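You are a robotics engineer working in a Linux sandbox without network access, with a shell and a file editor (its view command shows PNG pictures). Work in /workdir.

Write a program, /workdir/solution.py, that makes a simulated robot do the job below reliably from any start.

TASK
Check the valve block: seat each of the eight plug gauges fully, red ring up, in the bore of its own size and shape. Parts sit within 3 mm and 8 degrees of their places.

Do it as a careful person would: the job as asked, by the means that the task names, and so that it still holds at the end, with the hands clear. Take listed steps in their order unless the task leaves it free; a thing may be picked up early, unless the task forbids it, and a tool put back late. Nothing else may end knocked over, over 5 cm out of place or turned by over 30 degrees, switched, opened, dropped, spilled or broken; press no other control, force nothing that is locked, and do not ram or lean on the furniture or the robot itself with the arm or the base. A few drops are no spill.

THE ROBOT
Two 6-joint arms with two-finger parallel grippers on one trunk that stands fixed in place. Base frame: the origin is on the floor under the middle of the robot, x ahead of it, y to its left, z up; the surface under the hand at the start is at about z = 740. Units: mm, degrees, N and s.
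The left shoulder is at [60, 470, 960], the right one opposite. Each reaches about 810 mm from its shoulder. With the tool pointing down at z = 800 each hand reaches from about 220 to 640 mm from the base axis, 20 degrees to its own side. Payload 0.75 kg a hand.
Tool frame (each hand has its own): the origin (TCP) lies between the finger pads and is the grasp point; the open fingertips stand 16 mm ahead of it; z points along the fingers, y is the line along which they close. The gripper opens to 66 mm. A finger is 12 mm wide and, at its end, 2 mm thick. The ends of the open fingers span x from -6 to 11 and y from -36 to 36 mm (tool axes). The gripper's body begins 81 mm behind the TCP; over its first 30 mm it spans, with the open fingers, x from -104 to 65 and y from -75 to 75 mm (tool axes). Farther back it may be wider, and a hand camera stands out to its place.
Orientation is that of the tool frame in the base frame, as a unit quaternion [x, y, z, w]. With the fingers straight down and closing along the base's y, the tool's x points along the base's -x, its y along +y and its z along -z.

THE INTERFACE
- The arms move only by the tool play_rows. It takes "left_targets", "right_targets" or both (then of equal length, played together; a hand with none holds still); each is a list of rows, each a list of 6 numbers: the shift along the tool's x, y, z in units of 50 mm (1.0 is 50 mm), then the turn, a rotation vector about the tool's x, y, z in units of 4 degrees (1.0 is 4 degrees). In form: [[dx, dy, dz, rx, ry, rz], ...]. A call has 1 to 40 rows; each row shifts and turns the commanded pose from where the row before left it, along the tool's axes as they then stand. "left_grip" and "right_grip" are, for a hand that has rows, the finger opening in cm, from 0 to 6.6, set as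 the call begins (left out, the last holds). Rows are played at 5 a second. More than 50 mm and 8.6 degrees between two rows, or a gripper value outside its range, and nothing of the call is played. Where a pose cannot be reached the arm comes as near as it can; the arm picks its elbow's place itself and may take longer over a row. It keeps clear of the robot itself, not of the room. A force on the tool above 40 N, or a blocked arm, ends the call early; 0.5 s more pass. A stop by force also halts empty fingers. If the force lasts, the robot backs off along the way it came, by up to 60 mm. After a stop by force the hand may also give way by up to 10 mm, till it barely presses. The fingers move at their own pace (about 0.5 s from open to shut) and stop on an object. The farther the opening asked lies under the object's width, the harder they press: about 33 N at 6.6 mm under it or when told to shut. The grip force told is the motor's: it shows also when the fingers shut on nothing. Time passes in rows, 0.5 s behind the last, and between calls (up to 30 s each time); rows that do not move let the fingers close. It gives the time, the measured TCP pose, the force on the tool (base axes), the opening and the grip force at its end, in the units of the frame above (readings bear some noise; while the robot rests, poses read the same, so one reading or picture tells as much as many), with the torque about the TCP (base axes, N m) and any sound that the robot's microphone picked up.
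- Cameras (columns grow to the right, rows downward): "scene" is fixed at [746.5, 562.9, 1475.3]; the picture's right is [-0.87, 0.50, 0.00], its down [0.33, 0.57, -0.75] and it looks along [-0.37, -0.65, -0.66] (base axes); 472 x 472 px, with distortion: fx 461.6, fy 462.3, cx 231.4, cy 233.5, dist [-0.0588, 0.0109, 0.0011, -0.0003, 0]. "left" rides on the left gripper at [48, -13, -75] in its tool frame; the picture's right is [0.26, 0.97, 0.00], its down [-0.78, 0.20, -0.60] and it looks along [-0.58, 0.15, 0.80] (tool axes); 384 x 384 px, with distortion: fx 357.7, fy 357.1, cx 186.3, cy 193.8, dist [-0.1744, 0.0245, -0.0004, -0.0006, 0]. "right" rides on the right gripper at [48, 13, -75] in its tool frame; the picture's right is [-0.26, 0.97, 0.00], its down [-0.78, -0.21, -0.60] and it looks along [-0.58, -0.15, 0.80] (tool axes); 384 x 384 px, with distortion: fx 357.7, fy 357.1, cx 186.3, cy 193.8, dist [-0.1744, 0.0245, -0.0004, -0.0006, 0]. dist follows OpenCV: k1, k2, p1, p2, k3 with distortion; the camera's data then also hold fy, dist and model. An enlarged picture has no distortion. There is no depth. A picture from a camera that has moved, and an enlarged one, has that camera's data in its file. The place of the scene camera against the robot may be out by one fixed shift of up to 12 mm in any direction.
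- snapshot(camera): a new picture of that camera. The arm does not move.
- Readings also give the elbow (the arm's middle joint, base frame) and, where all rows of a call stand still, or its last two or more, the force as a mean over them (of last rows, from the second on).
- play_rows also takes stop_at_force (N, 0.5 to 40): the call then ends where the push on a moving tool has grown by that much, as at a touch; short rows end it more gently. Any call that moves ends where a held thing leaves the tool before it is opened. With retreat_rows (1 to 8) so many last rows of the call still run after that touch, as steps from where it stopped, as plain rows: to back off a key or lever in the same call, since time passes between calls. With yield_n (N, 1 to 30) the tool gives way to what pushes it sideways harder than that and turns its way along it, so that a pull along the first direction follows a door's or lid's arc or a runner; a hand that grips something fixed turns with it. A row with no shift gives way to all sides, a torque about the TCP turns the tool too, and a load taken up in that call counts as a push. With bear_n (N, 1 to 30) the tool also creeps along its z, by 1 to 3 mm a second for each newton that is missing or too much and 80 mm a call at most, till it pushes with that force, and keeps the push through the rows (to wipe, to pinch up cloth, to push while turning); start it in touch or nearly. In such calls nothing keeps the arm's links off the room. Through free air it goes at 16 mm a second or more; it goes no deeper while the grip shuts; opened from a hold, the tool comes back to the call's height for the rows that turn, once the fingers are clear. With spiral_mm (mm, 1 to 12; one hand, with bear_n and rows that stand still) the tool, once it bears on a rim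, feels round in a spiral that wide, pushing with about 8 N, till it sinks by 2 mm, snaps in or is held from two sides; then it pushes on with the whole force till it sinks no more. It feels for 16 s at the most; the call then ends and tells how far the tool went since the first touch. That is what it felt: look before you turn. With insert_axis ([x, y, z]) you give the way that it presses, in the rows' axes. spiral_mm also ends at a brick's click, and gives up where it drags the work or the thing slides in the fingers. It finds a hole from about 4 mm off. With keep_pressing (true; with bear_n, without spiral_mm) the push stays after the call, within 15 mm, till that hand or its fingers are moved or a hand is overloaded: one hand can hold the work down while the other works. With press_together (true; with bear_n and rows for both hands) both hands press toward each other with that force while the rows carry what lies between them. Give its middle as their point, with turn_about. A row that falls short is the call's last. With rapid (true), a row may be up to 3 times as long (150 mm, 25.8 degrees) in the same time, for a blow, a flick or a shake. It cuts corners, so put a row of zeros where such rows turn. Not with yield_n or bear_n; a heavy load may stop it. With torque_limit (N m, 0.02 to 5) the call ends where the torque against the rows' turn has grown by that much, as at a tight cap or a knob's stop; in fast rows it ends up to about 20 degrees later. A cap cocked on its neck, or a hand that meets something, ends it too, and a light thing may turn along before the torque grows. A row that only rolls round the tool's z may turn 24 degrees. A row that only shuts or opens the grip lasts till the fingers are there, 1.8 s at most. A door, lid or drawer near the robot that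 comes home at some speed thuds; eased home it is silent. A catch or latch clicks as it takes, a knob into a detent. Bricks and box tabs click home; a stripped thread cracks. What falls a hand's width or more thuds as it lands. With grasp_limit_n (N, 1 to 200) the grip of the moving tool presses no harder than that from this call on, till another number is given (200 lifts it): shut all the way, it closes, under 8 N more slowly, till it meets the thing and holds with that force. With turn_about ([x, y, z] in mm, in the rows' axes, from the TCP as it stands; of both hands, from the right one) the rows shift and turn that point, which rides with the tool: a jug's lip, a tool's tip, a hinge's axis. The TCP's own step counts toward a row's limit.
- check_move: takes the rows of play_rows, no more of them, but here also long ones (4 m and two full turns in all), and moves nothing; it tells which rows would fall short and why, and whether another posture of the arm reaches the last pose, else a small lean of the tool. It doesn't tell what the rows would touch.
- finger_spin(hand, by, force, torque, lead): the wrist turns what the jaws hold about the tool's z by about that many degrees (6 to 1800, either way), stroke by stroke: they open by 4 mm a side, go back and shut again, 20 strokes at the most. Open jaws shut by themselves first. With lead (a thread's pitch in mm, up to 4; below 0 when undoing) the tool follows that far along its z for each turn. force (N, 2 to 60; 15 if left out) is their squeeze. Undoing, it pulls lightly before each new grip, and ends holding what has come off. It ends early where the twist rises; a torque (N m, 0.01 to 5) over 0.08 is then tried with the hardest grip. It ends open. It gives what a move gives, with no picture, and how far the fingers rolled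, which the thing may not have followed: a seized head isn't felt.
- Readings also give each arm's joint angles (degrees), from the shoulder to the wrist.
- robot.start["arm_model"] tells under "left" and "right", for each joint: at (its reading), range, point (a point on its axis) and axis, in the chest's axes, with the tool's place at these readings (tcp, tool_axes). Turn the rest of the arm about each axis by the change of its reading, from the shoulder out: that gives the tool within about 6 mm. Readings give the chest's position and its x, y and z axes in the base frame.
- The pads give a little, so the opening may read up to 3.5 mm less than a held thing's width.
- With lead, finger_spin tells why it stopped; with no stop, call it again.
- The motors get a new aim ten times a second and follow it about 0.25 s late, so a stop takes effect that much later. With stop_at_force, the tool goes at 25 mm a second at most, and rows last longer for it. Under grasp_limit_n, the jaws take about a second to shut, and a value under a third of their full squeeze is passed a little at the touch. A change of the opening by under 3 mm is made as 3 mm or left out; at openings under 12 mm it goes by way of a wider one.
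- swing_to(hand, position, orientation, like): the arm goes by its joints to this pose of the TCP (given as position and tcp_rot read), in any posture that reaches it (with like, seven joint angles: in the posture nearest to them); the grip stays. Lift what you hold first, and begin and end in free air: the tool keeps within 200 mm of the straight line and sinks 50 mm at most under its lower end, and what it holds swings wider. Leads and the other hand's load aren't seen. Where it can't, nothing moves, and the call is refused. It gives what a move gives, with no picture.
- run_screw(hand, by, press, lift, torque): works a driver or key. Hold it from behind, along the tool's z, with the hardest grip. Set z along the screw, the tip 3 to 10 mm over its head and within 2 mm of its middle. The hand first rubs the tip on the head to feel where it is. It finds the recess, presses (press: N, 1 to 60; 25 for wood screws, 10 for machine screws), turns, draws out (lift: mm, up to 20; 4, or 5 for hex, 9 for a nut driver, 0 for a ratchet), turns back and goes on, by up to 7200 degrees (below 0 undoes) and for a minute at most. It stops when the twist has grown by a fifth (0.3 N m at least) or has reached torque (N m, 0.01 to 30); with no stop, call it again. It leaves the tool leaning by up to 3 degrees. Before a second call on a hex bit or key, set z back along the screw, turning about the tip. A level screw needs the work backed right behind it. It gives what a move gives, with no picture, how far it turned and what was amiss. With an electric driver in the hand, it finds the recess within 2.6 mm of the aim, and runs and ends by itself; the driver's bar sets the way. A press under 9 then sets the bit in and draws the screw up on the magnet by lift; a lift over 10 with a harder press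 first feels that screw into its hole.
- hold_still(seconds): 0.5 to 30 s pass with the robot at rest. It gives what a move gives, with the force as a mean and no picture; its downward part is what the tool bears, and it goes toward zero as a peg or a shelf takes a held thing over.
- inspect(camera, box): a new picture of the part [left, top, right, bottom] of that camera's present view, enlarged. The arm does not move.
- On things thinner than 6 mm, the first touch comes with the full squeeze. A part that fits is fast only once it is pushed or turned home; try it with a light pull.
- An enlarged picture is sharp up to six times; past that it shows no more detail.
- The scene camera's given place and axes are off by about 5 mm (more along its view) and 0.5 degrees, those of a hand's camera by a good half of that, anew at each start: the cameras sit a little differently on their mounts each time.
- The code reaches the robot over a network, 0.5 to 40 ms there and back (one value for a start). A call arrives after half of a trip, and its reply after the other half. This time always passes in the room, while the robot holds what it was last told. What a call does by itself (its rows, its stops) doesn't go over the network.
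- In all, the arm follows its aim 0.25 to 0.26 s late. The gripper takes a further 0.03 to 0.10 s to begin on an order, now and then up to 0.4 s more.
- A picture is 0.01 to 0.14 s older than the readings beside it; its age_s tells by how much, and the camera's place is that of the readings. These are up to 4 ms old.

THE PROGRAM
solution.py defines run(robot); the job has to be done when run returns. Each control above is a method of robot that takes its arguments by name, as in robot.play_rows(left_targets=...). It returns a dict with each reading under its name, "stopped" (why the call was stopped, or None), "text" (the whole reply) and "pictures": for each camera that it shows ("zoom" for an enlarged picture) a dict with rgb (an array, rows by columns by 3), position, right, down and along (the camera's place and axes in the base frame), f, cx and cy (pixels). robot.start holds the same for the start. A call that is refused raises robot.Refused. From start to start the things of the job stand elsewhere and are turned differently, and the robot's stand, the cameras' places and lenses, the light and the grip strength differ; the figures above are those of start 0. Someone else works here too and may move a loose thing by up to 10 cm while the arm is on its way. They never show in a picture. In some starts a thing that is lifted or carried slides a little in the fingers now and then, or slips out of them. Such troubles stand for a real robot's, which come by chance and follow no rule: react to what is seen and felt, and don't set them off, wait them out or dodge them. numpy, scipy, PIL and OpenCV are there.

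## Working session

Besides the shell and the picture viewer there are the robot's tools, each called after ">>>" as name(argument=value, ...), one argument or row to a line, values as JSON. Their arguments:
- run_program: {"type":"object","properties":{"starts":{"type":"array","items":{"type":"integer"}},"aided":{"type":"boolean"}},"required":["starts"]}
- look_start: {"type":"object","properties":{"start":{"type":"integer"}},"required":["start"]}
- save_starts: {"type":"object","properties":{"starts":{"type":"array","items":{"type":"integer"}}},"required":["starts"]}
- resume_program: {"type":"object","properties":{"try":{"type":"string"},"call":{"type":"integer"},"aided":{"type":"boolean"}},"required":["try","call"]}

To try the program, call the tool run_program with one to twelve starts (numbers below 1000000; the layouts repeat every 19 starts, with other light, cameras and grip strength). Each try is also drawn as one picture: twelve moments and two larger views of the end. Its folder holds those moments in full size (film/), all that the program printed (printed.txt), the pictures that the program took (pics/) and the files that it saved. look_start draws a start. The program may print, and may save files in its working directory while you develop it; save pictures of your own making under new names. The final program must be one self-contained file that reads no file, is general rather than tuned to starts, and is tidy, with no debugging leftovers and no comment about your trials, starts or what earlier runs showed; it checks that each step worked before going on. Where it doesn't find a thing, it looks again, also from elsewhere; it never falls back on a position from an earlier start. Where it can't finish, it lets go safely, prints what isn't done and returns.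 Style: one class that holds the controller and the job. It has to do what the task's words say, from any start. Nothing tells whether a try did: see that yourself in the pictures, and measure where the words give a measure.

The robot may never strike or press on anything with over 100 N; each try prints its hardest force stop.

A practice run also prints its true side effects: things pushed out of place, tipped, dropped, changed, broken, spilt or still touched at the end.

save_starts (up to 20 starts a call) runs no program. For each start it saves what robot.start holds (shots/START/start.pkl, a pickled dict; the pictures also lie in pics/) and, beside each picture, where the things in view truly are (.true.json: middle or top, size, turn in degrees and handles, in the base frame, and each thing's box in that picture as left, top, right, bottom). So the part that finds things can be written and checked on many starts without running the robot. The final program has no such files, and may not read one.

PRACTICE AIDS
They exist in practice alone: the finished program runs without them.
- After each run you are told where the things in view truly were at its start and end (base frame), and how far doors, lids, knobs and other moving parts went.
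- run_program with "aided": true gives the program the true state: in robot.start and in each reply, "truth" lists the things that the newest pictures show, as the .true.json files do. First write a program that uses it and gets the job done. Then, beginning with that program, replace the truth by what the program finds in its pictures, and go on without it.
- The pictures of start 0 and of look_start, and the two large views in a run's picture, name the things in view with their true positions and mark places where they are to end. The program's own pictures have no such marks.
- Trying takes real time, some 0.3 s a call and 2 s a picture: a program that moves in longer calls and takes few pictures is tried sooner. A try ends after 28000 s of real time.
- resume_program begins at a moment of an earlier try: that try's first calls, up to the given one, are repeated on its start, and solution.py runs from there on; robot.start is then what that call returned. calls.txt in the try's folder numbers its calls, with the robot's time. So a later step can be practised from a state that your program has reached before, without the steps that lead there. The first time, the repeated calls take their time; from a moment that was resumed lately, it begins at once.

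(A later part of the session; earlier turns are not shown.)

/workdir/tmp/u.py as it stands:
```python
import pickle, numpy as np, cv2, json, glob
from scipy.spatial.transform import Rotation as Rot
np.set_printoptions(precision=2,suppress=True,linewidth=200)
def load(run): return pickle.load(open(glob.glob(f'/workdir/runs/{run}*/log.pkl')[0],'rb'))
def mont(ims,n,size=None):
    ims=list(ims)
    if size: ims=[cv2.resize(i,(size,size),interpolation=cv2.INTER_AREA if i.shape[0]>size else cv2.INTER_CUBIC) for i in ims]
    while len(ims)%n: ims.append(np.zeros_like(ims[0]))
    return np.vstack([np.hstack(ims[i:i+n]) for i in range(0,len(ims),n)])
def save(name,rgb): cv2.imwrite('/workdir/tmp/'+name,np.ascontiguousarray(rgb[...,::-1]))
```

```bash
cd /workdir; cat solution.py | head -120; python3 -c "
import pickle,json
s=pickle.load(open('shots/0/start.pkl','rb'))
print(s.keys())
print(json.dumps(s['arm_model'],default=lambda x:x.tolist())[:3000])
"; cat shots/0/pics/*scene.true.json | head -c 3500
```

```text
import numpy as np, pickle, time
from scipy.spatial.transform import Rotation as Rot
np.set_printoptions(precision=2,suppress=True,linewidth=200)
def down(yaw,lean=0):
    return Rot.from_euler('ZY',[yaw,-lean],degrees=True).as_matrix()@np.diag([-1.,1,-1])
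class R:
    def __init__(s,robot):
        s.robot=robot; s.last=robot.start; s.log=[('start',robot.start,None,None)]
        s.cmd={h:s.pose(h) for h in('left','right')}
    def pose(s,h):
        return np.array(s.last[h+'_position']),Rot.from_quat(s.last[h+'_tcp_rot']).as_matrix()
    def go(s,h,p,Rm,step=40,tag='',**kw):
        p0,R0=s.cmd[h]; p=np.array(p,float)
        rv=Rot.from_matrix(R0.T@Rm).as_rotvec()
        n=int(max(1,np.ceil(np.linalg.norm(p-p0)/step),np.ceil(np.degrees(np.linalg.norm(rv))/8)))
        rows=[];Rc=R0
        for i in range(n):
            rows.append(list(Rc.T@(p-p0)/n/50)+list(np.degrees(rv)/n/4)); Rc=Rc@Rot.from_rotvec(rv/n).as_matrix()
        r=s.robot.play_rows(**{h+'_targets':rows},**kw); s.last=r; s.cmd[h]=(p,Rm)
        q,Q=s.pose(h)
        print(tag,h[0],r['t'],p,'err',q-p,'rot',np.degrees(Rot.from_matrix(Q@Rm.T).as_rotvec()),'F',r[h+'_force'],'J',r[h+'_joint angles'],r['stopped'] or '')
    def pic(s,h,tag,box=(0,0,384,384)):
        r=s.robot.inspect(camera=h,box=list(box))
        s.log.append((tag,r,s.last,s.cmd.get(h)))
def proj(p,X):
    d=np.array(X)-p['position']; z=d@p['along']
    x,y=(d@p['right'])/z,(d@p['down'])/z; r2=x*x+y*y; k=1+p['dist'][0]*r2+p['dist'][1]*r2*r2
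    return p['cx']+p['f']*x*k, p['cy']+p['fy']*y*k, z
def run(robot):
    c=R(robot); sc=robot.start['pictures']['scene']
    def zoom(tag,X,half):
        u,v,z=proj(sc,X); h=half*sc['f']/z
        c.pic('scene',tag,[int(np.clip(q,0,472)) for q in (u-h,v-h,u+h,v+h)])
    p,Q=c.cmd['right']; c.go('right',p+[-30,-250,0],Q)
    h='left'
    P=np.array([500,200,930.])
    c.go(h,P,down(-30))
    for g in [6.6,5,3.5,2.3,1.2,0]:
        c.go(h,P,down(-30),left_grip=g); c.go(h,P,down(-30)); c.pic(h,'gap%.1f'%g)
    P=np.array([450,120,900.])
    for yaw in [-30,-75,-120,15,60]:
        c.go(h,P,down(yaw),left_grip=2.3); zoom('side%d'%yaw,P+[0,0,90],170); zoom('sidez%d'%yaw,P+[0,0,30],80)
    c.go(h,[480,230,900],down(-30),left_grip=6.6)
    for G,name in (([545,162],'square'),([625,190],'small')):
        az=np.degrees(np.arctan2(G[1]-470,G[0]-60))
        for lean in ([0,20,40] if name=='square' else [30,50]):
            Rm=down(az,lean); T=np.array([*G,805.])
            c.go(h,T+[0,0,70]-Rm[:,2]*30,Rm)
            for back in (50,25):
                c.go(h,T+[0,0,20]-Rm[:,2]*back,Rm); c.pic(h,'%s l%d b%d'%(name,lean,back),(72,0,312,240))
            c.go(h,T+[0,0,70]-Rm[:,2]*30,Rm)
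    pickle.dump(c.log,open('log.pkl','wb'))
dict_keys(['stopped', 'text', 't', 'left_position', 'left_tcp_rot', 'left_force', 'left_wrist_torque', 'left_finger_gap', 'left_gripper_force', 'left_joint angles', 'left_elbow', 'right_position', 'right_tcp_rot', 'right_force', 'right_wrist_torque', 'right_finger_gap', 'right_gripper_force', 'right_joint angles', 'right_elbow', 'chest position', 'chest axes', 'pictures', 'arm_model'])
{"left": {"at": [53.35, 24.05, 0.0, 63.99, -0.02, 93.33, 53.04], "range": [[-175.0, 175.0], [-104.0, 70.0], [0.0, 0.0], [2.0, 178.0], [-175.0, 175.0], [-105.0, 126.0], [-175.0, 175.0]], "point": [[60.0, 470.0, -48.0], [60.0, 470.0, 0.0], [60.0, 470.0, 0.0], [165.4, 328.3, 249.7], [284.8, 167.9, 256.5], [344.4, 87.8, 260.0], [343.0, 89.8, 155.3]], "axis": [[0.0, 0.0, -1.0], [0.8023, 0.597, 0.0], [0.0, 0.0, 0.0], [0.8023, 0.597, 0.0], [-0.5966, 0.8018, -0.0342], [0.8022, 0.597, 0.0004], [0.0139, -0.0194, 0.9997]], "slides": [false, false, false, false, false, false, false], "tcp": [341.7, 91.6, 60.3], "tool_axes": [[-0.9999, 0.0043, 0.0132], [0.0046, 0.9998, 0.0193], [-0.0131, 0.0194, -0.9997]]}, "right": {"at": [51.53, 14.44, 0.0, 76.91, 0.02, 89.88, 51.22], "range": [[-175.0, 175.0], [-104.0, 70.0], [0.0, 0.0], [2.0, 178.0], [-175.0, 175.0], [-105.0, 126.0], [-175.0, 175.0]], "point": [[60.0, -470.0, -48.0], [60.0, -470.0, 0.0], [60.0, -470.0, 0.0], [142.4, -366.3, 275.7], [266.8, -209.7, 271.0], [329.0, -131.5, 268.6], [327.6, -133.2, 163.9]], "axis": [[0.0, 0.0, 1.0], [-0.783, 0.6221, 0.0], [0.0, 0.0, 0.0], [-0.783, 0.6221, 0.0], [0.6219, 0.7827, -0.0236], [-0.783, 0.6221, 0.0003], [-0.0136, -0.0166, -0.9998]], "slides": [false, false, false, false, false, false, false], "tcp": [326.3, -134.8, 68.9], "tool_axes": [[-0.9999, -0.0045, 0.0128], [-0.0047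, 0.9999, -0.0165], [-0.0128, -0.0166, -0.9998]]}}
{"time_s": 0.0, "things": [{"name": "square plug gauge", "centre": [481.0, 199.0, 781.0], "size": [23.0, 23.0, 82.0], "yaw": 107.0, "tilt": 0, "foot_top_z": [740.0, 822.0], "box": [250, 346, 264, 382]}, {"name": "small round plug gauge", "centre": [662.0, -86.0, 781.0], "size": [23.0, 23.0, 82.0], "yaw": -6.0, "tilt": 0, "foot_top_z": [740.0, 822.0], "box": [96, 279, 112, 310]}, {"name": "triangle plug gauge", "centre": [362.0, -108.0, 781.0], "size": [23.0, 23.0, 82.0], "yaw": -114.0, "tilt": 0, "foot_top_z": [740.0, 822.0], "box": [225, 222, 236, 252]}, {"name": "large round plug gauge", "centre": [350.0, 11.0, 781.0], "size": [23.0, 23.0, 82.0], "yaw": 89.0, "tilt": 0, "foot_top_z": [740.0, 822.0], "box": [257, 252, 269, 286]}, {"name": "medium round plug gauge", "centre": [346.0, -159.0, 781.0], "size": [23.0, 23.0, 82.0], "yaw": 128.0, "tilt": 0, "foot_top_z": [740.0, 822.0], "box": [220, 208, 231, 239]}, {"name": "flat plug gauge", "centre": [398.0, -161.0, 781.0], "size": [23.0, 23.0, 82.0], "yaw": 172.0, "tilt": 0, "foot_top_z": [740.0, 822.0], "box": [199, 215, 210, 245]}, {"name": "hexagon plug gauge", "centre": [396.0, -34.0, 781.0], "size": [23.0, 23.0, 82.0], "yaw": -2.0, "tilt": 0, "foot_top_z": [740.0, 822.0], "box": [227, 247, 239, 280]}, {"name": "half round plug gauge", "centre": [713.0, -187.0, 781.0], "size": [23.0, 23.0, 82.0], "yaw": -45.0, "tilt": 0, "foot_top_z": [740.0, 822.0], "box": [57, 256, 76, 288]}, {"name": "gauge holder", "centre": [508.0, 93.0, 748.0], "size": [50.0, 224.0, 16.0], "yaw": -90.0, "tilt": 0, "foot_top_z": [740.0, 756.0], "box": [155, 305, 272, 375]}, {"name": "valve block", "centre": [498.0, -62.0, 753.0], "size": [184.0, 92.0, 26.0], "yaw": -90.0, "tilt": 0, "foot_top_z":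 [740.0, 766.0], "box": [148, 245, 225, 325]}, {"name": "gauge holder", "centre": [508.0, -217.0, 748.0], "size": [50.0, 224.0, 16.0], "yaw": -90.0, "tilt": 0, "foot_top_z": [740.0, 756.0], "box": [104, 219, 200, 268]}, {"name": "brown mailer right inner wall", "centre": [440.0, 320.0, 741.0], "handles": [[440.0, 304.0, 741.0]], "moves": "turns", "axis": [-1.0, 0.0, 0.0], "pivot": [440.0, 344.0, 741.0], "now": 0.0, "shut_open": [90.0, 0.0], "box": [284, 397, 348, 448]}, {"name": "brown mailer right wall top", "centre": [440.0, 347.0, 741.0], "moves": "turns", "axis": [-1.0, 0.0, 0.0], "pivot": [440.0, 351.0, 741.0], "now": 0.0, "shut_open": [90.0, 0.0], "box": [299, 419, 350, 451]}, {"name": "brown mailer right front ear", "centre": [364.0, 380.0, 741.0], "handles": [[368.0, 363.0, 741.0]], "moves": "turns", "axis": [-1.0, 0.0, 0.0], "pivot": [362.0, 403.0, 741.0], "now": -0.0, "shut_open": [90.0, 0.0], "box": [356, 414, 394, 448]}, {"name": "brown mailer right outer wall", "centre": [440.0, 375.0, 741.0], "moves": "turns", "axis": [-1.0, 0.0, 0.0], "pivot": [440.0, 400.0, 741.0], "now": -0.0, "shut_open": [90.0, 0.0], "box": [299, 420, 372, 481]}, {"name": "gauge block case", "centre": [603.0, 278.0, 752.0], "size": [135.0, 52.0, 24.0], "yaw": -4.0, "tilt": 0, "foot_top_z": [740.0, 764.0], "box": [171, 411, 262, 481]}]}
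```

View /workdir/start0/pics/000_scene.png

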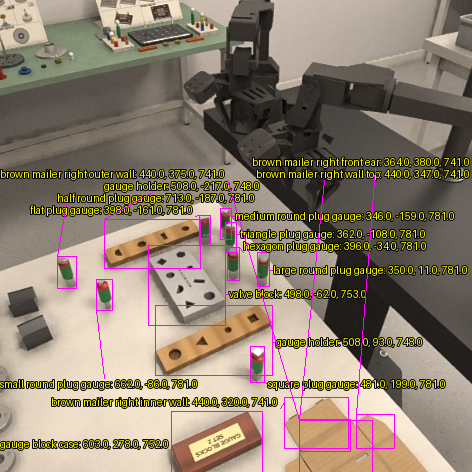

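```bash
cd /workdir/tmp; python3 -c "
from u import *
L=load('007_start15')
for i,e in enumerate(L): print(i,e[0], e[1]['pictures'].keys())
ims=[L[i][1]['pictures']['zoom']['rgb'] for i in (1,3,4,6,17,18,19,20,21)]
save('z.png',mont(ims,3,480))
"
```

```text
0 start dict_keys(['scene', 'right', 'left'])
1 gap6.6 dict_keys(['zoom'])
2 gap5.0 dict_keys(['zoom'])
3 gap3.5 dict_keys(['zoom'])
4 gap2.3 dict_keys(['zoom'])
5 gap1.2 dict_keys(['zoom'])
6 gap0.0 dict_keys(['zoom'])
7 side-30 dict_keys(['zoom'])
8 sidez-30 dict_keys(['zoom'])
9 side-75 dict_keys(['zoom'])
10 sidez-75 dict_keys(['zoom'])
11 side-120 dict_keys(['zoom'])
12 sidez-120 dict_keys(['zoom'])
13 side15 dict_keys(['zoom'])
14 sidez15 dict_keys(['zoom'])
15 side60 dict_keys(['zoom'])
16 sidez60 dict_keys(['zoom'])
17 square l0 b50 dict_keys(['zoom'])
18 square l0 b25 dict_keys(['zoom'])
19 square l20 b50 dict_keys(['zoom'])
20 square l20 b25 dict_keys(['zoom'])
21 square l40 b50 dict_keys(['zoom'])
22 square l40 b25 dict_keys(['zoom'])
23 small l30 b50 dict_keys(['zoom'])
24 small l30 b25 dict_keys(['zoom'])
25 small l50 b50 dict_keys(['zoom'])
26 small l50 b25 dict_keys(['zoom'])
```

View /workdir/tmp/z.png

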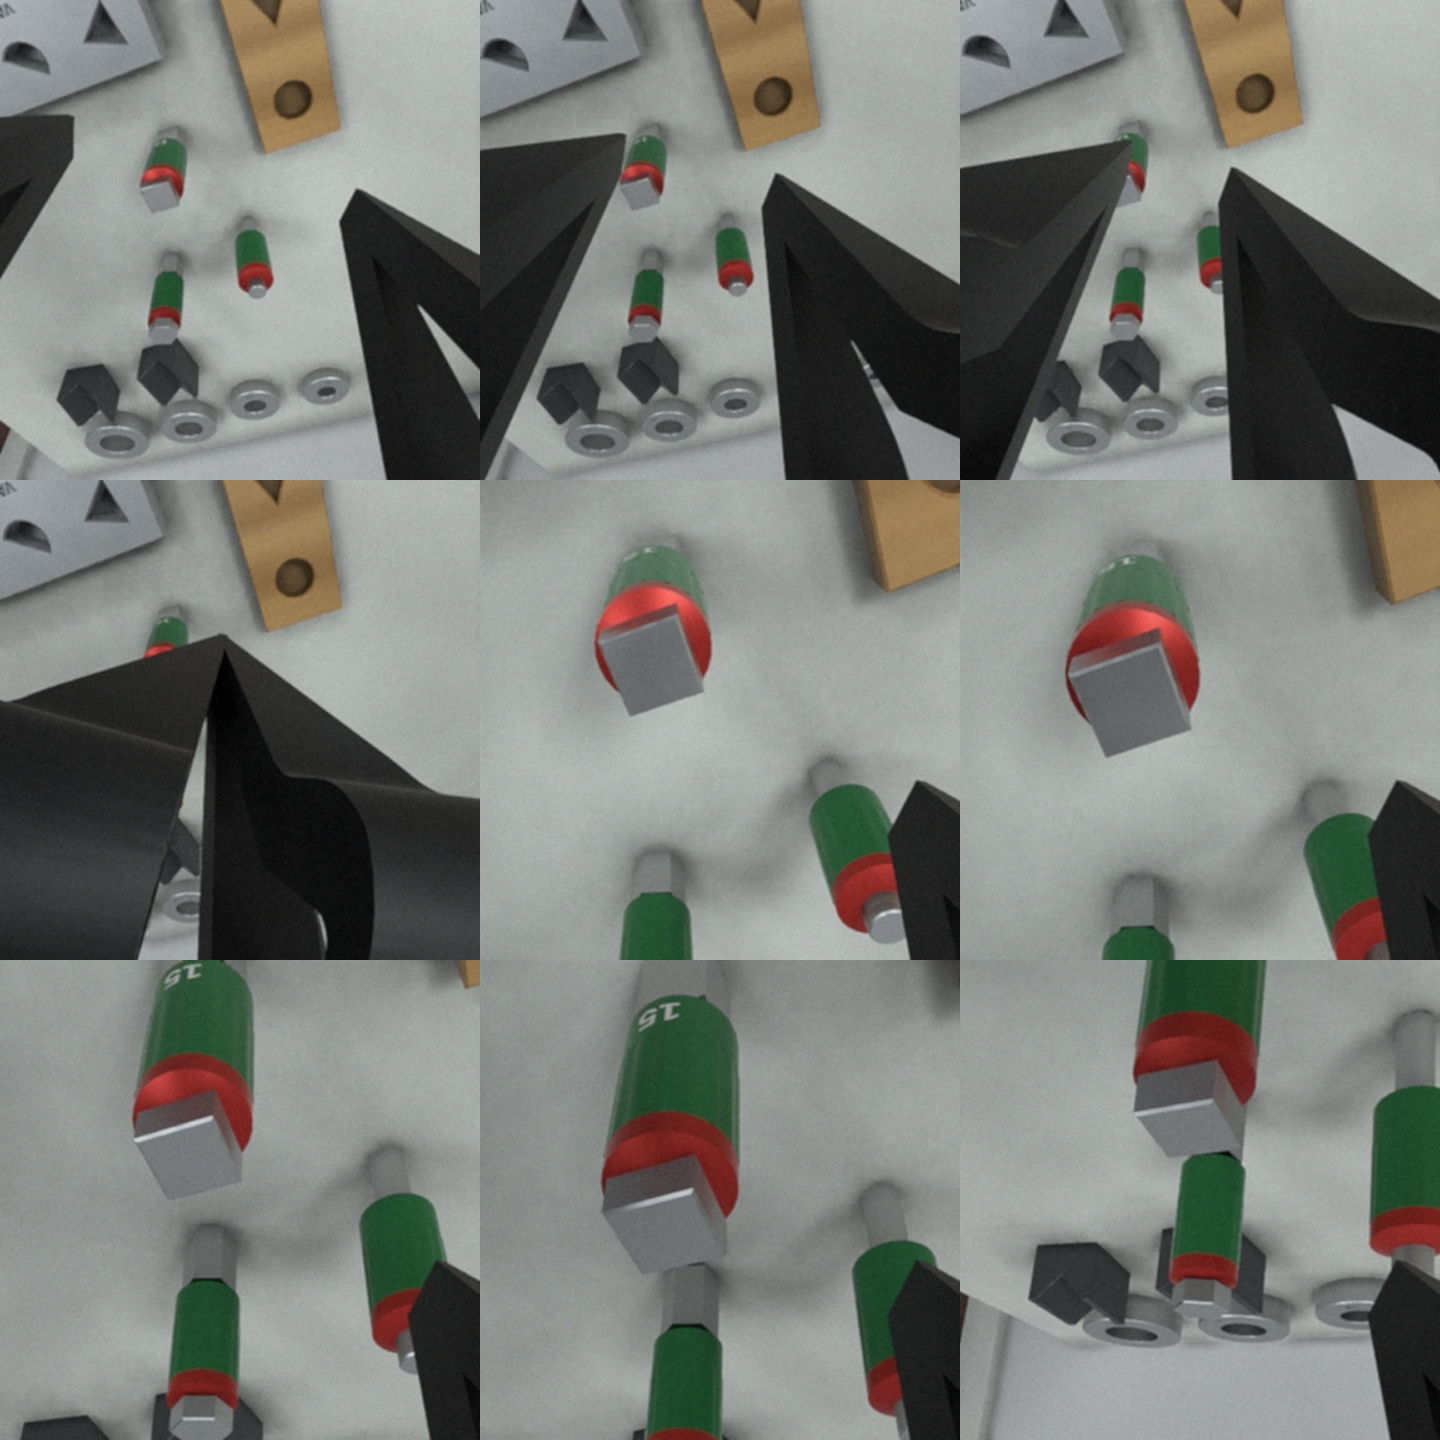

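```bash
cd /workdir/tmp; python3 -c "
from u import *
L=load('007_start15')
ims=[L[i][1]['pictures']['zoom']['rgb'] for i in (8,10,12,14,16,9)]
ims=[(255*(i/255.)**.55).astype(np.uint8) for i in ims]
save('z.png',mont(ims,3,472))
for i in (8,10,12,14,16): print(L[i][0],L[i][2]['left_position'],L[i][2]['left_tcp_rot'],L[i][2]['left_finger_gap'])
p=L[8][1]['pictures']['zoom']; print({k:v for k,v in p.items() if k!='rgb'})
p=L[1][1]['pictures']['zoom']; print({k:v for k,v in p.items() if k!='rgb'}); print(L[1][2])
"
```

```text
sidez-30 [448.9, 121.2, 900.1] [0.262, 0.965, 0.003, -0.005] 23.0
sidez-75 [450.0, 121.6, 899.6] [0.605, 0.796, 0.002, -0.004] 23.0
sidez-120 [450.8, 120.2, 899.5] [0.865, 0.502, 0.001, -0.002] 23.0
sidez15 [449.9, 121.0, 899.6] [-0.125, 0.992, 0.005, -0.002] 23.0
sidez60 [450.2, 121.2, 899.6] [-0.498, 0.867, 0.006, 0.001] 23.0
{'position': array([ 730.8, -319.4, 1469.4]), 'right': array([0.82, 0.58, 0.  ]), 'down': array([ 0.45, -0.63, -0.63]), 'along': array([-0.37,  0.52, -0.77]), 'f': 2187.4, 'cx': 163.9, 'cy': 419.5, 'age_s': 0.048}
{'position': array([ 453.2,  215.4, 1006. ]), 'right': array([0.25, 0.97, 0.  ]), 'down': array([ 0.78, -0.2 ,  0.59]), 'along': array([ 0.57, -0.15, -0.81]), 'f': 314.1, 'cx': 185.0, 'cy': 193.7, 'age_s': 0.026}
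{'stopped': None, 'text': "t: 4.9\nleft_position: [500.2, 203.6, 930.1]\nleft_tcp_rot: [0.253, 0.968, 0.001, -0.003]\nleft_force: [-11.1, 6.7, -1.2]\nleft_mean force: [-11.25, 6.86, -1.72]\nleft_wrist_torque: [-0.01, -0.11, 0.09]\nleft_finger_gap: 65.9\nleft_gripper_force: 0.1\nleft_joint angles: [31.1, 34.6, 0.0, 63.7, 0.1, 82.2, 1.7]\nleft_elbow: [248.1, 356.8, 1172.9]\nright_position: [307.6, -348.0, 1014.3]\nright_tcp_rot: [-0.003, 1.0, -0.001, -0.008]\nright_force: [5.3, 3.9, 2.1]\nright_mean force: [5.73, 3.86, 2.06]\nright_wrist_torque: [-0.08, 0.02, -0.07]\nright_finger_gap: 65.9\nright_gripper_force: 0.1\nright_joint angles: [26.1, -14.3, 0.0, 114.2, 0.3, 81.0, 25.6]\nright_elbow: [44.9, -476.9, 1265.1]\nleft joints allow a turn about the tool's z of: [170.0, -170.0]\nchest position: [0.0, 0.1, 960.0]\nchest axes: [[1.0, 0.0, 0.0], [0.0, 1.0, 0.0], [0.0, 0.0, 1.0]]", 't': 4.9, 'left_position': [500.2, 203.6, 930.1], 'left_tcp_rot': [0.253, 0.968, 0.001, -0.003], 'left_force': [-11.1, 6.7, -1.2], 'left_mean force': [-11.25, 6.86, -1.72], 'left_wrist_torque': [-0.01, -0.11, 0.09], 'left_finger_gap': 65.9, 'left_gripper_force': 0.1, 'left_joint angles': [31.1, 34.6, 0.0, 63.7, 0.1, 82.2, 1.7], 'left_elbow': [248.1, 356.8, 1172.9], 'right_position': [307.6, -348.0, 1014.3], 'right_tcp_rot': [-0.003, 1.0, -0.001, -0.008], 'right_force': [5.3, 3.9, 2.1], 'right_mean force': [5.73, 3.86, 2.06], 'right_wrist_torque': [-0.08, 0.02, -0.07], 'right_finger_gap': 65.9, 'right_gripper_force': 0.1, 'right_joint angles': [26.1, -14.3, 0.0, 114.2, 0.3, 81.0, 25.6], 'right_elbow': [44.9, -476.9, 1265.1], "left joints allow a turn about the tool's z of": [170.0, -170.0], 'chest position': [0.0, 0.1, 960.0], 'chest axes': [[1.0, 0.0, 0.0], [0.0, 1.0, 0.0], [0.0, 0.0, 1.0]], 'pictures':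 {}}
```

View /workdir/tmp/z.png

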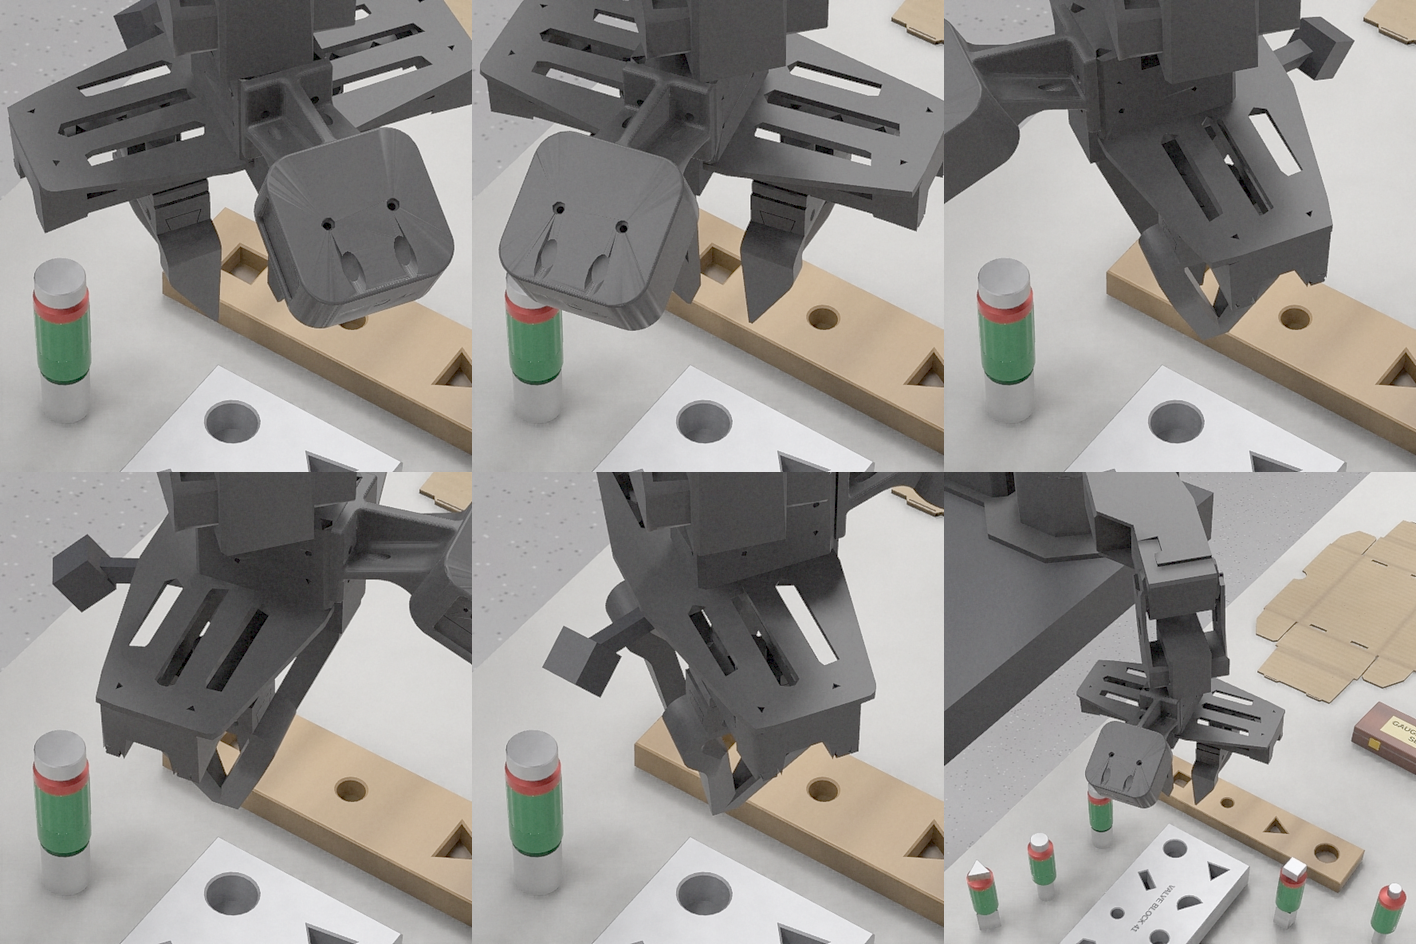

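```bash
cd /workdir/tmp; cat > kin.py <<'EOF'
import numpy as np, cv2, pickle, time
from scipy.spatial.transform import Rotation as Rot
np.set_printoptions(precision=2,suppress=True,linewidth=200)
def frame(R=np.eye(3),p=(0,0,0)):
    T=np.eye(4); T[:3,:3]=R; T[:3,3]=p; return T
def inv(T): return frame(T[:3,:3].T,-T[:3,:3].T@T[:3,3])
def app(T,P): return np.asarray(P,float)@T[:3,:3].T+T[:3,3]
def exp(v): return frame(cv2.Rodrigues(np.radians(np.array(v[3:],float)))[0],v[:3])
def log(T): return np.r_[T[:3,3],Rot.from_matrix(T[:3,:3]).as_rotvec(degrees=True)]
def rz(a):
    c,s=np.cos(np.radians(a)),np.sin(np.radians(a)); return np.array([[c,-s,0],[s,c,0],[0,0,1]])
def ry(a):
    c,s=np.cos(np.radians(a)),np.sin(np.radians(a)); return np.array([[c,0,s],[0,1,0],[-s,0,c]])
def down(yaw,lean=0): return rz(yaw)@ry(180-lean)
def wrap(a,p=360): return (a+p/2)%p-p/2
L1,OFF,L2,L3=305.85,11.227,300.,199.75
def fk(S,a):
    Rf=rz(a[0])@ry(a[1]+a[2]); R=Rf@rz(a[3])@ry(a[4])@rz(a[5])
    return frame(R,S+(rz(a[0])@ry(a[1]+OFF))[:,2]*L1+Rf[:,2]*L2+R[:,2]*L3)
def ik(S,T,near=None):
    w=T[:3,3]-T[:3,2]*L3-S; d=np.linalg.norm(w)
    if d>L1+L2-1: return None
    a1=np.degrees(np.arctan2(w[1],w[0])); up=np.degrees(np.arccos(w[2]/d))
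    a2=up-np.degrees(np.arccos((L1*L1+d*d-L2*L2)/(2*L1*d)))-OFF
    a23=up+np.degrees(np.arccos((L2*L2+d*d-L1*L1)/(2*L2*d)))
    M=(rz(a1)@ry(a23)).T@T[:3,:3]
    a5=np.degrees(np.arccos(np.clip(M[2,2],-1,1))); a4=np.degrees(np.arctan2(M[1,2],M[0,2])); a6=np.degrees(np.arctan2(M[2,1],-M[2,0]))
    if abs(wrap(a4-(0 if near is None else near[3])))>90: a4,a5,a6=wrap(a4+180),-a5,wrap(a6+180)
    return np.array([a1,a2,a23-a2,a4,a5,a6])
class R:
    def __init__(s,robot):
        s.robot=robot; s.last=robot.start; s.log=[('start',robot.start,None,None)]
        s.S={'left':np.array([60,470,960.]),'right':np.array([60,-470,960.])}
        s.lag={h:np.zeros(6) for h in s.S}; s.b={h:np.array([.2,.55,.5,.15,.2,.4]) for h in s.S}
    def pose(s,h): return frame(Rot.from_quat(s.last[h+'_tcp_rot']).as_matrix(),s.last[h+'_position'])
    def q(s,h):
        k=1 if h=='right' else -1
        return np.array(s.last[h+'_joint angles'])[[0,1,3,4,5,6]]*[k,1,1,k,1,k]
    def a(s,h): return ik(s.S[h],s.pose(h),s.q(h))
    def rows(s,h,cs):
        Ts=[fk(s.S[h],c) for c in cs]
        return [(log(inv(A)@B)/[50,50,50,4,4,4]).tolist() for A,B in zip(Ts,Ts[1:])]
    def play(s,h,path,comp=True,**kw):
        a=s.a(h); cs=[a+s.lag[h]]
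        for p in path:
            if comp: s.lag[h]=np.where(np.abs(p-a)>.02,np.sign(p-a)*s.b[h],s.lag[h])
            cs.append(p+s.lag[h]); a=p
        s.last=s.robot.play_rows(**{h+'_targets':s.rows(h,cs)},**kw)
    def jmove(s,h,a1,comp=True,**kw):
        a0=s.a(h); D=log(inv(fk(s.S[h],a0))@fk(s.S[h],a1))
        n=int(np.ceil(max(np.linalg.norm(D[:3])/25,np.linalg.norm(D[3:])/5,np.abs(a1-a0).max()/5,1)))
        s.play(h,[a0+(a1-a0)*(i+1)/n for i in range(n)],comp,**kw)
    def line(s,h,T,step=30,**kw):
        T0=s.pose(h); D=log(inv(T0)@T); a=s.a(h)
        n=int(np.ceil(max(np.linalg.norm(D[:3])/step,np.linalg.norm(D[3:])/5,1)))
        path=[]
        for i in range(n): a=ik(s.S[h],T0@exp(D*(i+1)/n),a); path.append(a)
        s.play(h,path,**kw)
    def pic(s,h,tag,box=(0,0,384,384)):
        r=s.robot.inspect(camera=h,box=[int(v) for v in box])
        s.log.append((tag,r,s.last,None)); return r
def proj(p,X):
    d=np.array(X)-p['position']; z=d@p['along']
    x,y=(d@p['right'])/z,(d@p['down'])/z; r2=x*x+y*y; k=1+p['dist'][0]*r2+p['dist'][1]*r2*r2
    return p['cx']+p['f']*x*k, p['cy']+p['fy']*y*k, z
EOF
cp kin.py ../solution.py; cat >> ../solution.py <<'EOF'
def run(robot):
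    c=R(robot)
    print(c.a('left'),c.q('left'),c.a('right'),c.q('right'))
    for h,k in(('left',1),('right',-1)):
      for P,lean in(((330,250,900),0),((480,150,900),0),((520,10,900),25)):
        P=np.array(P)*[1,k,1]; az=np.degrees(np.arctan2(P[1]-470*k,P[0]-60))
        a=ik(c.S[h],frame(down(az,lean),P)); c.jmove(h,a,comp=False)
        d=np.array([1,-1,1,1,1,1])*2.5
        c.jmove(h,c.a(h)+d,comp=False); out=[]
        for sg in(-1,1,-1):
            t=c.a(h)+sg*d; c.jmove(h,t,comp=False); out.append((t-c.a(h))*sg*np.sign(d)/2)
        print(h,lean,*out,sep='  ')
      c.jmove(h,ik(c.S[h],frame(down(-20*k),(330,360*k,1000))),comp=False)
    pickle.dump(c.log,open('log.pkl','wb'))
EOF
```

```text
(no output)
```

>>> run_program(
  starts=[0,7,15],
)

```text
start 0: the program ran to its end; ended at 46 s after 32 calls; force stops 0; side effects: none; picture: runs/008_start0/film.png
truly, at the start (base frame, mm): square plug gauge middle [481.0, 199.0, 781.0], turned 107.0 degrees; small round plug gauge middle [662.0, -86.0, 781.0], turned -6.0 degrees; triangle plug gauge middle [362.0, -108.0, 781.0], turned -114.0 degrees; large round plug gauge middle [350.0, 11.0, 781.0], turned 89.0 degrees; medium round plug gauge middle [346.0, -159.0, 781.0], turned 128.0 degrees; flat plug gauge middle [398.0, -161.0, 781.0], turned 172.0 degrees; hexagon plug gauge middle [396.0, -34.0, 781.0], turned -2.0 degrees; half round plug gauge middle [713.0, -187.0, 781.0], turned -45.0 degrees; gauge holder middle [508.0, 93.0, 748.0], turned -90.0 degrees; valve block middle [498.0, -62.0, 753.0], turned -90.0 degrees; gauge holder middle [508.0, -217.0, 748.0], turned -90.0 degrees; brown mailer right inner wall middle [440.0, 320.0, 741.0], turned to 0.0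 degrees (shut 90.0, open 0.0); brown mailer right wall top middle [440.0, 347.0, 741.0], turned to 0.0 degrees (shut 90.0, open 0.0); brown mailer right front ear middle [364.0, 380.0, 741.0], turned to -0.0 degrees (shut 90.0, open 0.0); brown mailer right outer wall middle [440.0, 375.0, 741.0], turned to -0.0 degrees (shut 90.0, open 0.0); gauge block case middle [603.0, 278.0, 752.0], turned -4.0 degrees
truly, at the end (base frame, mm): square plug gauge middle [481.0, 199.0, 781.0], turned 107.0 degrees; small round plug gauge middle [662.0, -86.0, 781.0], turned -6.0 degrees; triangle plug gauge middle [362.0, -108.0, 781.0], turned -114.0 degrees; large round plug gauge middle [350.0, 11.0, 781.0], turned 89.0 degrees; medium round plug gauge middle [346.0, -159.0, 781.0], turned 128.0 degrees; flat plug gauge middle [398.0, -161.0, 781.0], turned 172.0 degrees; hexagon plug gauge middle [396.0, -34.0, 781.0], turned -2.0 degrees; half round plug gauge middle [713.0, -187.0, 781.0], turned -45.0 degrees; brown mailer right front ear middle [364.0, 380.0, 741.0], turned to -0.0 degrees (shut 90.0, open 0.0); brown mailer right wall top middle [440.0, 347.0, 741.0], turned to 0.0 degrees (shut 90.0, open 0.0); brown mailer right outer wall middle [440.0, 375.0, 741.0], turned to -0.0 degrees (shut 90.0, open 0.0); brown mailer right inner wall middle [440.0, 320.0, 741.0], turned to 0.0 degrees (shut 90.0, open 0.0); brown mailer front wall middle [363.0, 488.0, 741.0], turned to 0.0 degrees (shut 90.0, open 0.0); brown mailer middle [440.0, 488.0, 741.0], turned -90.0 degrees; brown mailer right back ear middle [516.0, 380.0, 741.0], turned to 0.0 degrees (shut 90.0, open 0.0); gauge holder middle [508.0, -217.0, 748.0], turned -90.0 degrees
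truly, parts that move: brown mailer right inner wall turns from 90 (shut) to 0 (open) degrees: 0 at the start, 0 to 0 on the way, 0 at the end; brown mailer right wall top turns from 90 (shut) to 0 (open) degrees: 0 at the start, 0 to 0 on the way, 0 at the end; brown mailer right front ear turns from 90 (shut) to 0 (open) degrees: -0 at the start, -0 to -0 on the way, -0 at the end; brown mailer right outer wall turns from 90 (shut) to 0 (open) degrees: -0 at the start, -0 to -0 on the way, -0 at the end; brown mailer right back ear turns from 90 (shut) to 0 (open) degrees: 0 at the start, 0 to 0 on the way, 0 at the end; brown mailer front wall turns from 90 (shut) to 0 (open) degrees: 0 at the start, 0 to 0 on the way, 0 at the end
[-53.35  24.05  63.98   0.04  93.37 -53.12] [-53.3  24.   64.   -0.   93.3 -53. ] [51.55 14.38 77.   -0.04 89.77 51.21] [51.5 14.4 76.9  0.  89.9 51.2]
left  0  [0.29 0.67 0.7  0.28 0.06 0.36]  [0.36 0.41 0.37 0.17 0.22 0.4 ]  [0.21 0.4  0.33 0.34 0.37 0.04]
left  0  [0.16 0.82 0.54 0.25 0.21 0.32]  [0.25 0.73 0.44 0.08 0.17 0.43]  [0.16 0.83 0.56 0.14 0.17 0.28]
left  25  [0.02 0.87 0.45 0.28 0.07 0.12]  [-0.02  0.88  0.33  0.29  0.27  0.28]  [-0.02  0.79  0.19  0.32  0.32  0.14]
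right  0  [0.38 0.62 0.56 0.25 0.24 0.33]  [0.4  0.47 0.39 0.26 0.26 0.4 ]  [0.19 0.48 0.43 0.26 0.23 0.19]
right  0  [0.07 0.87 0.67 0.27 0.04 0.31]  [0.14 0.94 0.57 0.2  0.17 0.3 ]  [0.16 0.76 0.45 0.12 0.26 0.33]
right  25  [ 0.03  0.45 -0.26  0.29  0.5   0.15]  [ 0.05  0.61 -0.03  0.32  0.44  0.4 ]  [0.02 0.95 0.49 0.25 0.24 0.4 ]

start 7: the program ran to its end; ended at 45 s after 32 calls; force stops 0; side effects: none; picture: runs/008_start7/film.png
truly, at the start (base frame, mm): square plug gauge middle [474.0, 140.0, 781.0], turned 128.0 degrees; small round plug gauge middle [671.0, -17.0, 781.0], turned -18.0 degrees; triangle plug gauge middle [686.0, -180.0, 781.0], turned 45.0 degrees; large round plug gauge middle [373.0, 133.0, 781.0], turned 7.0 degrees; medium round plug gauge middle [585.0, -199.0, 781.0], turned 58.0 degrees; flat plug gauge middle [363.0, -42.0, 781.0], turned -120.0 degrees; hexagon plug gauge middle [352.0, -228.0, 781.0], turned 92.0 degrees; half round plug gauge middle [361.0, -161.0, 781.0], turned 123.0 degrees; gauge holder middle [508.0, 43.0, 748.0], turned -90.0 degrees; valve block middle [498.0, -112.0, 753.0], turned -90.0 degrees; gauge holder middle [508.0, -267.0, 748.0], turned -90.0 degrees; brown mailer right inner wall middle [440.0, 270.0, 741.0], turned to 0.0 degrees (shut 90.0, open 0.0); brown mailer right wall top middle [440.0, 297.0, 741.0], turned to 0.0 degrees (shut 90.0, open 0.0); brown mailer right front ear middle [364.0, 330.0, 741.0], turned to -0.0 degrees (shut 90.0, open 0.0); brown mailer right outer wall middle [440.0, 325.0, 741.0], turned to -0.0 degrees (shut 90.0, open 0.0); gauge block case middle [603.0, 228.0, 752.0], turned -4.0 degrees
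truly, at the end (base frame, mm): square plug gauge middle [474.0, 140.0, 781.0], turned 128.0 degrees; small round plug gauge middle [671.0, -17.0, 781.0], turned -18.0 degrees; triangle plug gauge middle [686.0, -180.0, 781.0], turned 45.0 degrees; large round plug gauge middle [373.0, 133.0, 781.0], turned 7.0 degrees; medium round plug gauge middle [585.0, -199.0, 781.0], turned 58.0 degrees; flat plug gauge middle [363.0, -42.0, 781.0], turned -120.0 degrees; hexagon plug gauge middle [352.0, -228.0, 781.0], turned 92.0 degrees; half round plug gauge middle [361.0, -161.0, 781.0], turned 123.0 degrees; brown mailer right front ear middle [364.0, 330.0, 741.0], turned to -0.0 degrees (shut 90.0, open 0.0); brown mailer front wall middle [363.0, 438.0, 741.0], turned to 0.0 degrees (shut 90.0, open 0.0); brown mailer right outer wall middle [440.0, 325.0, 741.0], turned to -0.0 degrees (shut 90.0, open 0.0); brown mailer right wall top middle [440.0, 297.0, 741.0], turned to 0.0 degrees (shut 90.0, open 0.0); brown mailer middle [440.0, 438.0, 741.0], turned -90.0 degrees; brown mailer right inner wall middle [440.0, 270.0, 741.0], turned to 0.0 degrees (shut 90.0, open 0.0); brown mailer right back ear middle [516.0, 330.0, 741.0], turned to 0.0 degrees (shut 90.0, open 0.0); gauge holder middle [508.0, -267.0, 748.0], turned -90.0 degrees
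truly, parts that move: brown mailer right inner wall turns from 90 (shut) to 0 (open) degrees: 0 at the start, 0 to 0 on the way, 0 at the end; brown mailer right wall top turns from 90 (shut) to 0 (open) degrees: 0 at the start, 0 to 0 on the way, 0 at the end; brown mailer right front ear turns from 90 (shut) to 0 (open) degrees: -0 at the start, -0 to -0 on the way, -0 at the end; brown mailer right outer wall turns from 90 (shut) to 0 (open) degrees: -0 at the start, -0 to -0 on the way, -0 at the end; brown mailer front wall turns from 90 (shut) to 0 (open) degrees: 0 at the start, 0 to 0 on the way, 0 at the end; brown mailer right back ear turns from 90 (shut) to 0 (open) degrees: 0 at the start, 0 to 0 on the way, 0 at the end; brown mailer back wall turns from 90 (shut) to 0 (open) degrees: -0 at the start, -0 to -0 on the way, -0 at the end; brown mailer right lid wing turns from 90 (shut) to 0 (open) degrees: 0 at the start, 0 to 0 on the way, 0 at the end
[-56.34  37.5   54.33   0.04  89.66 -55.88] [-56.3  37.5  54.4  -0.   89.6 -55.9] [38.89  0.43 96.34 -0.03 84.29 38.55] [38.9  0.4 96.3  0.  84.4 38.6]
left  0  [ 0.26  0.47  0.52  0.17 -0.05  0.42]  [0.33 0.45 0.44 0.28 0.1  0.38]  [0.17 0.5  0.41 0.3  0.29 0.08]
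left  0  [0.12 0.82 0.48 0.17 0.14 0.28]  [0.11 0.62 0.21 0.21 0.28 0.28]  [0.12 0.62 0.25 0.21 0.43 0.36]
left  25  [0.03 0.68 0.11 0.2  0.39 0.24]  [-0.01  0.73  0.1   0.42  0.59  0.19]  [0.08 0.87 0.53 0.37 0.3  0.29]
right  0  [0.18 0.77 0.83 0.36 0.02 0.38]  [0.21 0.64 0.56 0.33 0.11 0.3 ]  [ 0.14  0.62  0.74  0.27 -0.08  0.26]
right  0  [0.06 0.76 0.45 0.15 0.2  0.31]  [0.14 0.66 0.22 0.03 0.3  0.47]  [0.16 0.76 0.46 0.18 0.23 0.41]
right  25  [-0.04  0.94  0.66  0.12  0.1   0.51]  [-0.08  0.74  0.35  0.2   0.19  0.45]  [-0.05  0.76  0.34  0.33  0.31  0.3 ]

start 15: the program ran to its end; ended at 44 s after 32 calls; force stops 0; side effects: none; picture: runs/008_start15/film.png
truly, at the start (base frame, mm): square plug gauge middle [545.0, 162.0, 781.0], turned -93.0 degrees; small round plug gauge middle [625.0, 190.0, 781.0], turned 82.0 degrees; triangle plug gauge middle [325.0, 2.0, 781.0], turned -72.0 degrees; large round plug gauge middle [350.0, 141.0, 781.0], turned -178.0 degrees; medium round plug gauge middle [347.0, 58.0, 781.0], turned -31.0 degrees; flat plug gauge middle [291.0, -67.0, 781.0], turned -121.0 degrees; hexagon plug gauge middle [640.0, 120.0, 781.0], turned 100.0 degrees; half round plug gauge middle [500.0, -122.0, 781.0], turned -66.0 degrees; gauge holder middle [458.0, 243.0, 748.0], turned -90.0 degrees; gauge holder middle [458.0, -67.0, 748.0], turned -90.0 degrees; brown mailer right inner wall middle [390.0, 470.0, 741.0], turned to 0.0 degrees (shut 90.0, open 0.0); valve block middle [448.0, 88.0, 753.0], turned -90.0 degrees; brown mailer right wall top middle [390.0, 497.0, 741.0], turned to 0.0 degrees (shut 90.0, open 0.0); gauge block case middle [553.0, 428.0, 752.0], turned -4.0 degrees; brown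 mailer right outer wall middle [390.0, 525.0, 741.0], turned to -0.0 degrees (shut 90.0, open 0.0); brown mailer right front ear middle [314.0, 531.0, 741.0], turned to -0.0 degrees (shut 90.0, open 0.0)
truly, at the end (base frame, mm): square plug gauge middle [545.0, 162.0, 781.0], turned -93.0 degrees; small round plug gauge middle [625.0, 190.0, 781.0], turned 82.0 degrees; triangle plug gauge middle [325.0, 2.0, 781.0], turned -72.0 degrees; large round plug gauge middle [350.0, 141.0, 781.0], turned -178.0 degrees; medium round plug gauge middle [347.0, 58.0, 781.0], turned -31.0 degrees; flat plug gauge middle [291.0, -67.0, 781.0], turned -121.0 degrees; hexagon plug gauge middle [640.0, 120.0, 781.0], turned 100.0 degrees; half round plug gauge middle [500.0, -122.0, 781.0], turned -66.0 degrees; brown mailer right inner wall middle [390.0, 470.0, 741.0], turned to 0.0 degrees (shut 90.0, open 0.0); brown mailer right wall top middle [390.0, 497.0, 741.0], turned to 0.0 degrees (shut 90.0, open 0.0); gauge holder middle [458.0, 243.0, 748.0], turned -90.0 degrees; brown mailer right front ear middle [314.0, 531.0, 741.0], turned to -0.0 degrees (shut 90.0, open 0.0); brown mailer right outer wall middle [390.0, 525.0, 741.0], turned to -0.0 degrees (shut 90.0, open 0.0); brown mailer right back ear middle [465.0, 531.0, 741.0], turned to 0.0 degrees (shut 90.0, open 0.0); gauge block case middle [553.0, 428.0, 752.0], turned -4.0 degrees; brown mailer front wall middle [313.0, 638.0, 741.0], turned to 0.0 degrees (shut 90.0, open 0.0)
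truly, parts that move: brown mailer right inner wall turns from 90 (shut) to 0 (open) degrees: 0 at the start, 0 to 0 on the way, 0 at the end; brown mailer right wall top turns from 90 (shut) to 0 (open) degrees: 0 at the start, 0 to 0 on the way, 0 at the end; brown mailer right outer wall turns from 90 (shut) to 0 (open) degrees: -0 at the start, -0 to -0 on the way, -0 at the end; brown mailer right front ear turns from 90 (shut) to 0 (open) degrees: -0 at the start, -0 to -0 on the way, -0 at the end; brown mailer right back ear turns from 90 (shut) to 0 (open) degrees: 0 at the start, 0 to 0 on the way, 0 at the end; brown mailer front wall turns from 90 (shut) to 0 (open) degrees: 0 at the start, 0 to 0 on the way, 0 at the end
[-30.54   2.29 102.66  -0.07  76.08 -30.41] [-30.5   2.4 102.6  -0.1  76.2 -30.3] [53.1  21.97 68.23  0.16 90.93 52.64] [53.1 21.9 68.2  0.2 91.  52.7]
left  0  [0.19 0.51 0.45 0.18 0.25 0.28]  [0.21 0.43 0.31 0.33 0.29 0.3 ]  [0.25 0.54 0.49 0.29 0.15 0.29]
left  0  [0.08 0.77 0.38 0.19 0.31 0.42]  [0.08 0.81 0.43 0.22 0.19 0.3 ]  [ 0.15  1.04  0.95  0.05 -0.14  0.41]
left  25  [0.01 0.7  0.18 0.22 0.33 0.18]  [-0.03  0.64 -0.01  0.27  0.36  0.13]  [0.01 0.82 0.37 0.15 0.27 0.44]
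right  0  [0.21 0.55 0.49 0.26 0.24 0.15]  [0.29 0.56 0.5  0.24 0.18 0.24]  [0.17 0.52 0.52 0.26 0.17 0.29]
right  0  [ 0.07  1.08  0.88  0.15 -0.28  0.2 ]  [ 0.05  0.96  0.64  0.13 -0.03  0.19]  [0.05 0.76 0.39 0.15 0.25 0.18]
right  25  [0.02 1.02 0.71 0.16 0.14 0.24]  [0.01 0.95 0.46 0.26 0.26 0.31]  [0.01 0.98 0.69 0.28 0.13 0.3 ]
```

```bash
cd /workdir/tmp; python3 - <<'EOF'
s=open('kin.py').read()
s=s.replace("def pose(s,h): return frame(Rot.from_quat(s.last[h+'_tcp_rot']).as_matrix(),s.last[h+'_position'])","def pose(s,h): return frame(fk(s.S[h],s.q(h))[:3,:3],s.last[h+'_position'])")
open('kin.py','w').write(s)
EOF
cp kin.py ../solution.py; cat >> ../solution.py <<'EOF'
def run(robot):
    c=R(robot); h='left'; sc=robot.start['pictures']['scene']
    c.jmove('right',ik(c.S['right'],frame(down(20),(330,-360,1000))))
    P=np.array([430,200,1000.]); d=P-sc['position']; d/=np.linalg.norm(d)
    z=np.array([d[1],-d[0],0]); z/=np.linalg.norm(z); z*=np.sign(z[0])
    for name,Rm in (('side',np.c_[np.cross(d,z),d,z]),('camside',np.c_[-d,np.cross(z,-d),z]),('side2',np.c_[np.cross(-d,z),-d,z]),('back',np.c_[d,np.cross(z,d),z])):
        a=ik(c.S[h],frame(Rm,P)); print(name,a)
        if abs(a[5])>170: continue
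        c.jmove(h,a,left_grip=3.4); c.line(h,frame(Rm,P))
        for X,half in((P-z*45,75),(P-z*100,150)):
            u,v,zz=proj(sc,X); k=half*sc['f']/zz
            c.pic('scene',name,[u-k,v-k,u+k,v+k])
    P=np.array([480,100,900.]); az=np.degrees(np.arctan2(P[1]-470,P[0]-60))
    a=ik(c.S[h],frame(down(az,15),P)); c.jmove(h,a+[0,-8,0,0,0,0]);c.jmove(h,a)
    d=np.array([.5,-1,1,.5,.5,1])*.1
    cm=c.a(h); 
    c.last=robot.play_rows(left_targets=c.rows(h,[cm,cm+d*20])); cm=cm+d*20; a0=c.a(h); c0=cm
    for sg,n in((1,6),(-1,24),(1,22)):
        for i in range(n):
            c.last=robot.play_rows(left_targets=c.rows(h,[cm,cm+sg*d])); cm=cm+sg*d
            print('%.1f'%((cm-c0)[2]),(c.a(h)-a0)/d*.1)
    pickle.dump(c.log,open('log.pkl','wb'))
EOF
```

```text
(no output)
```

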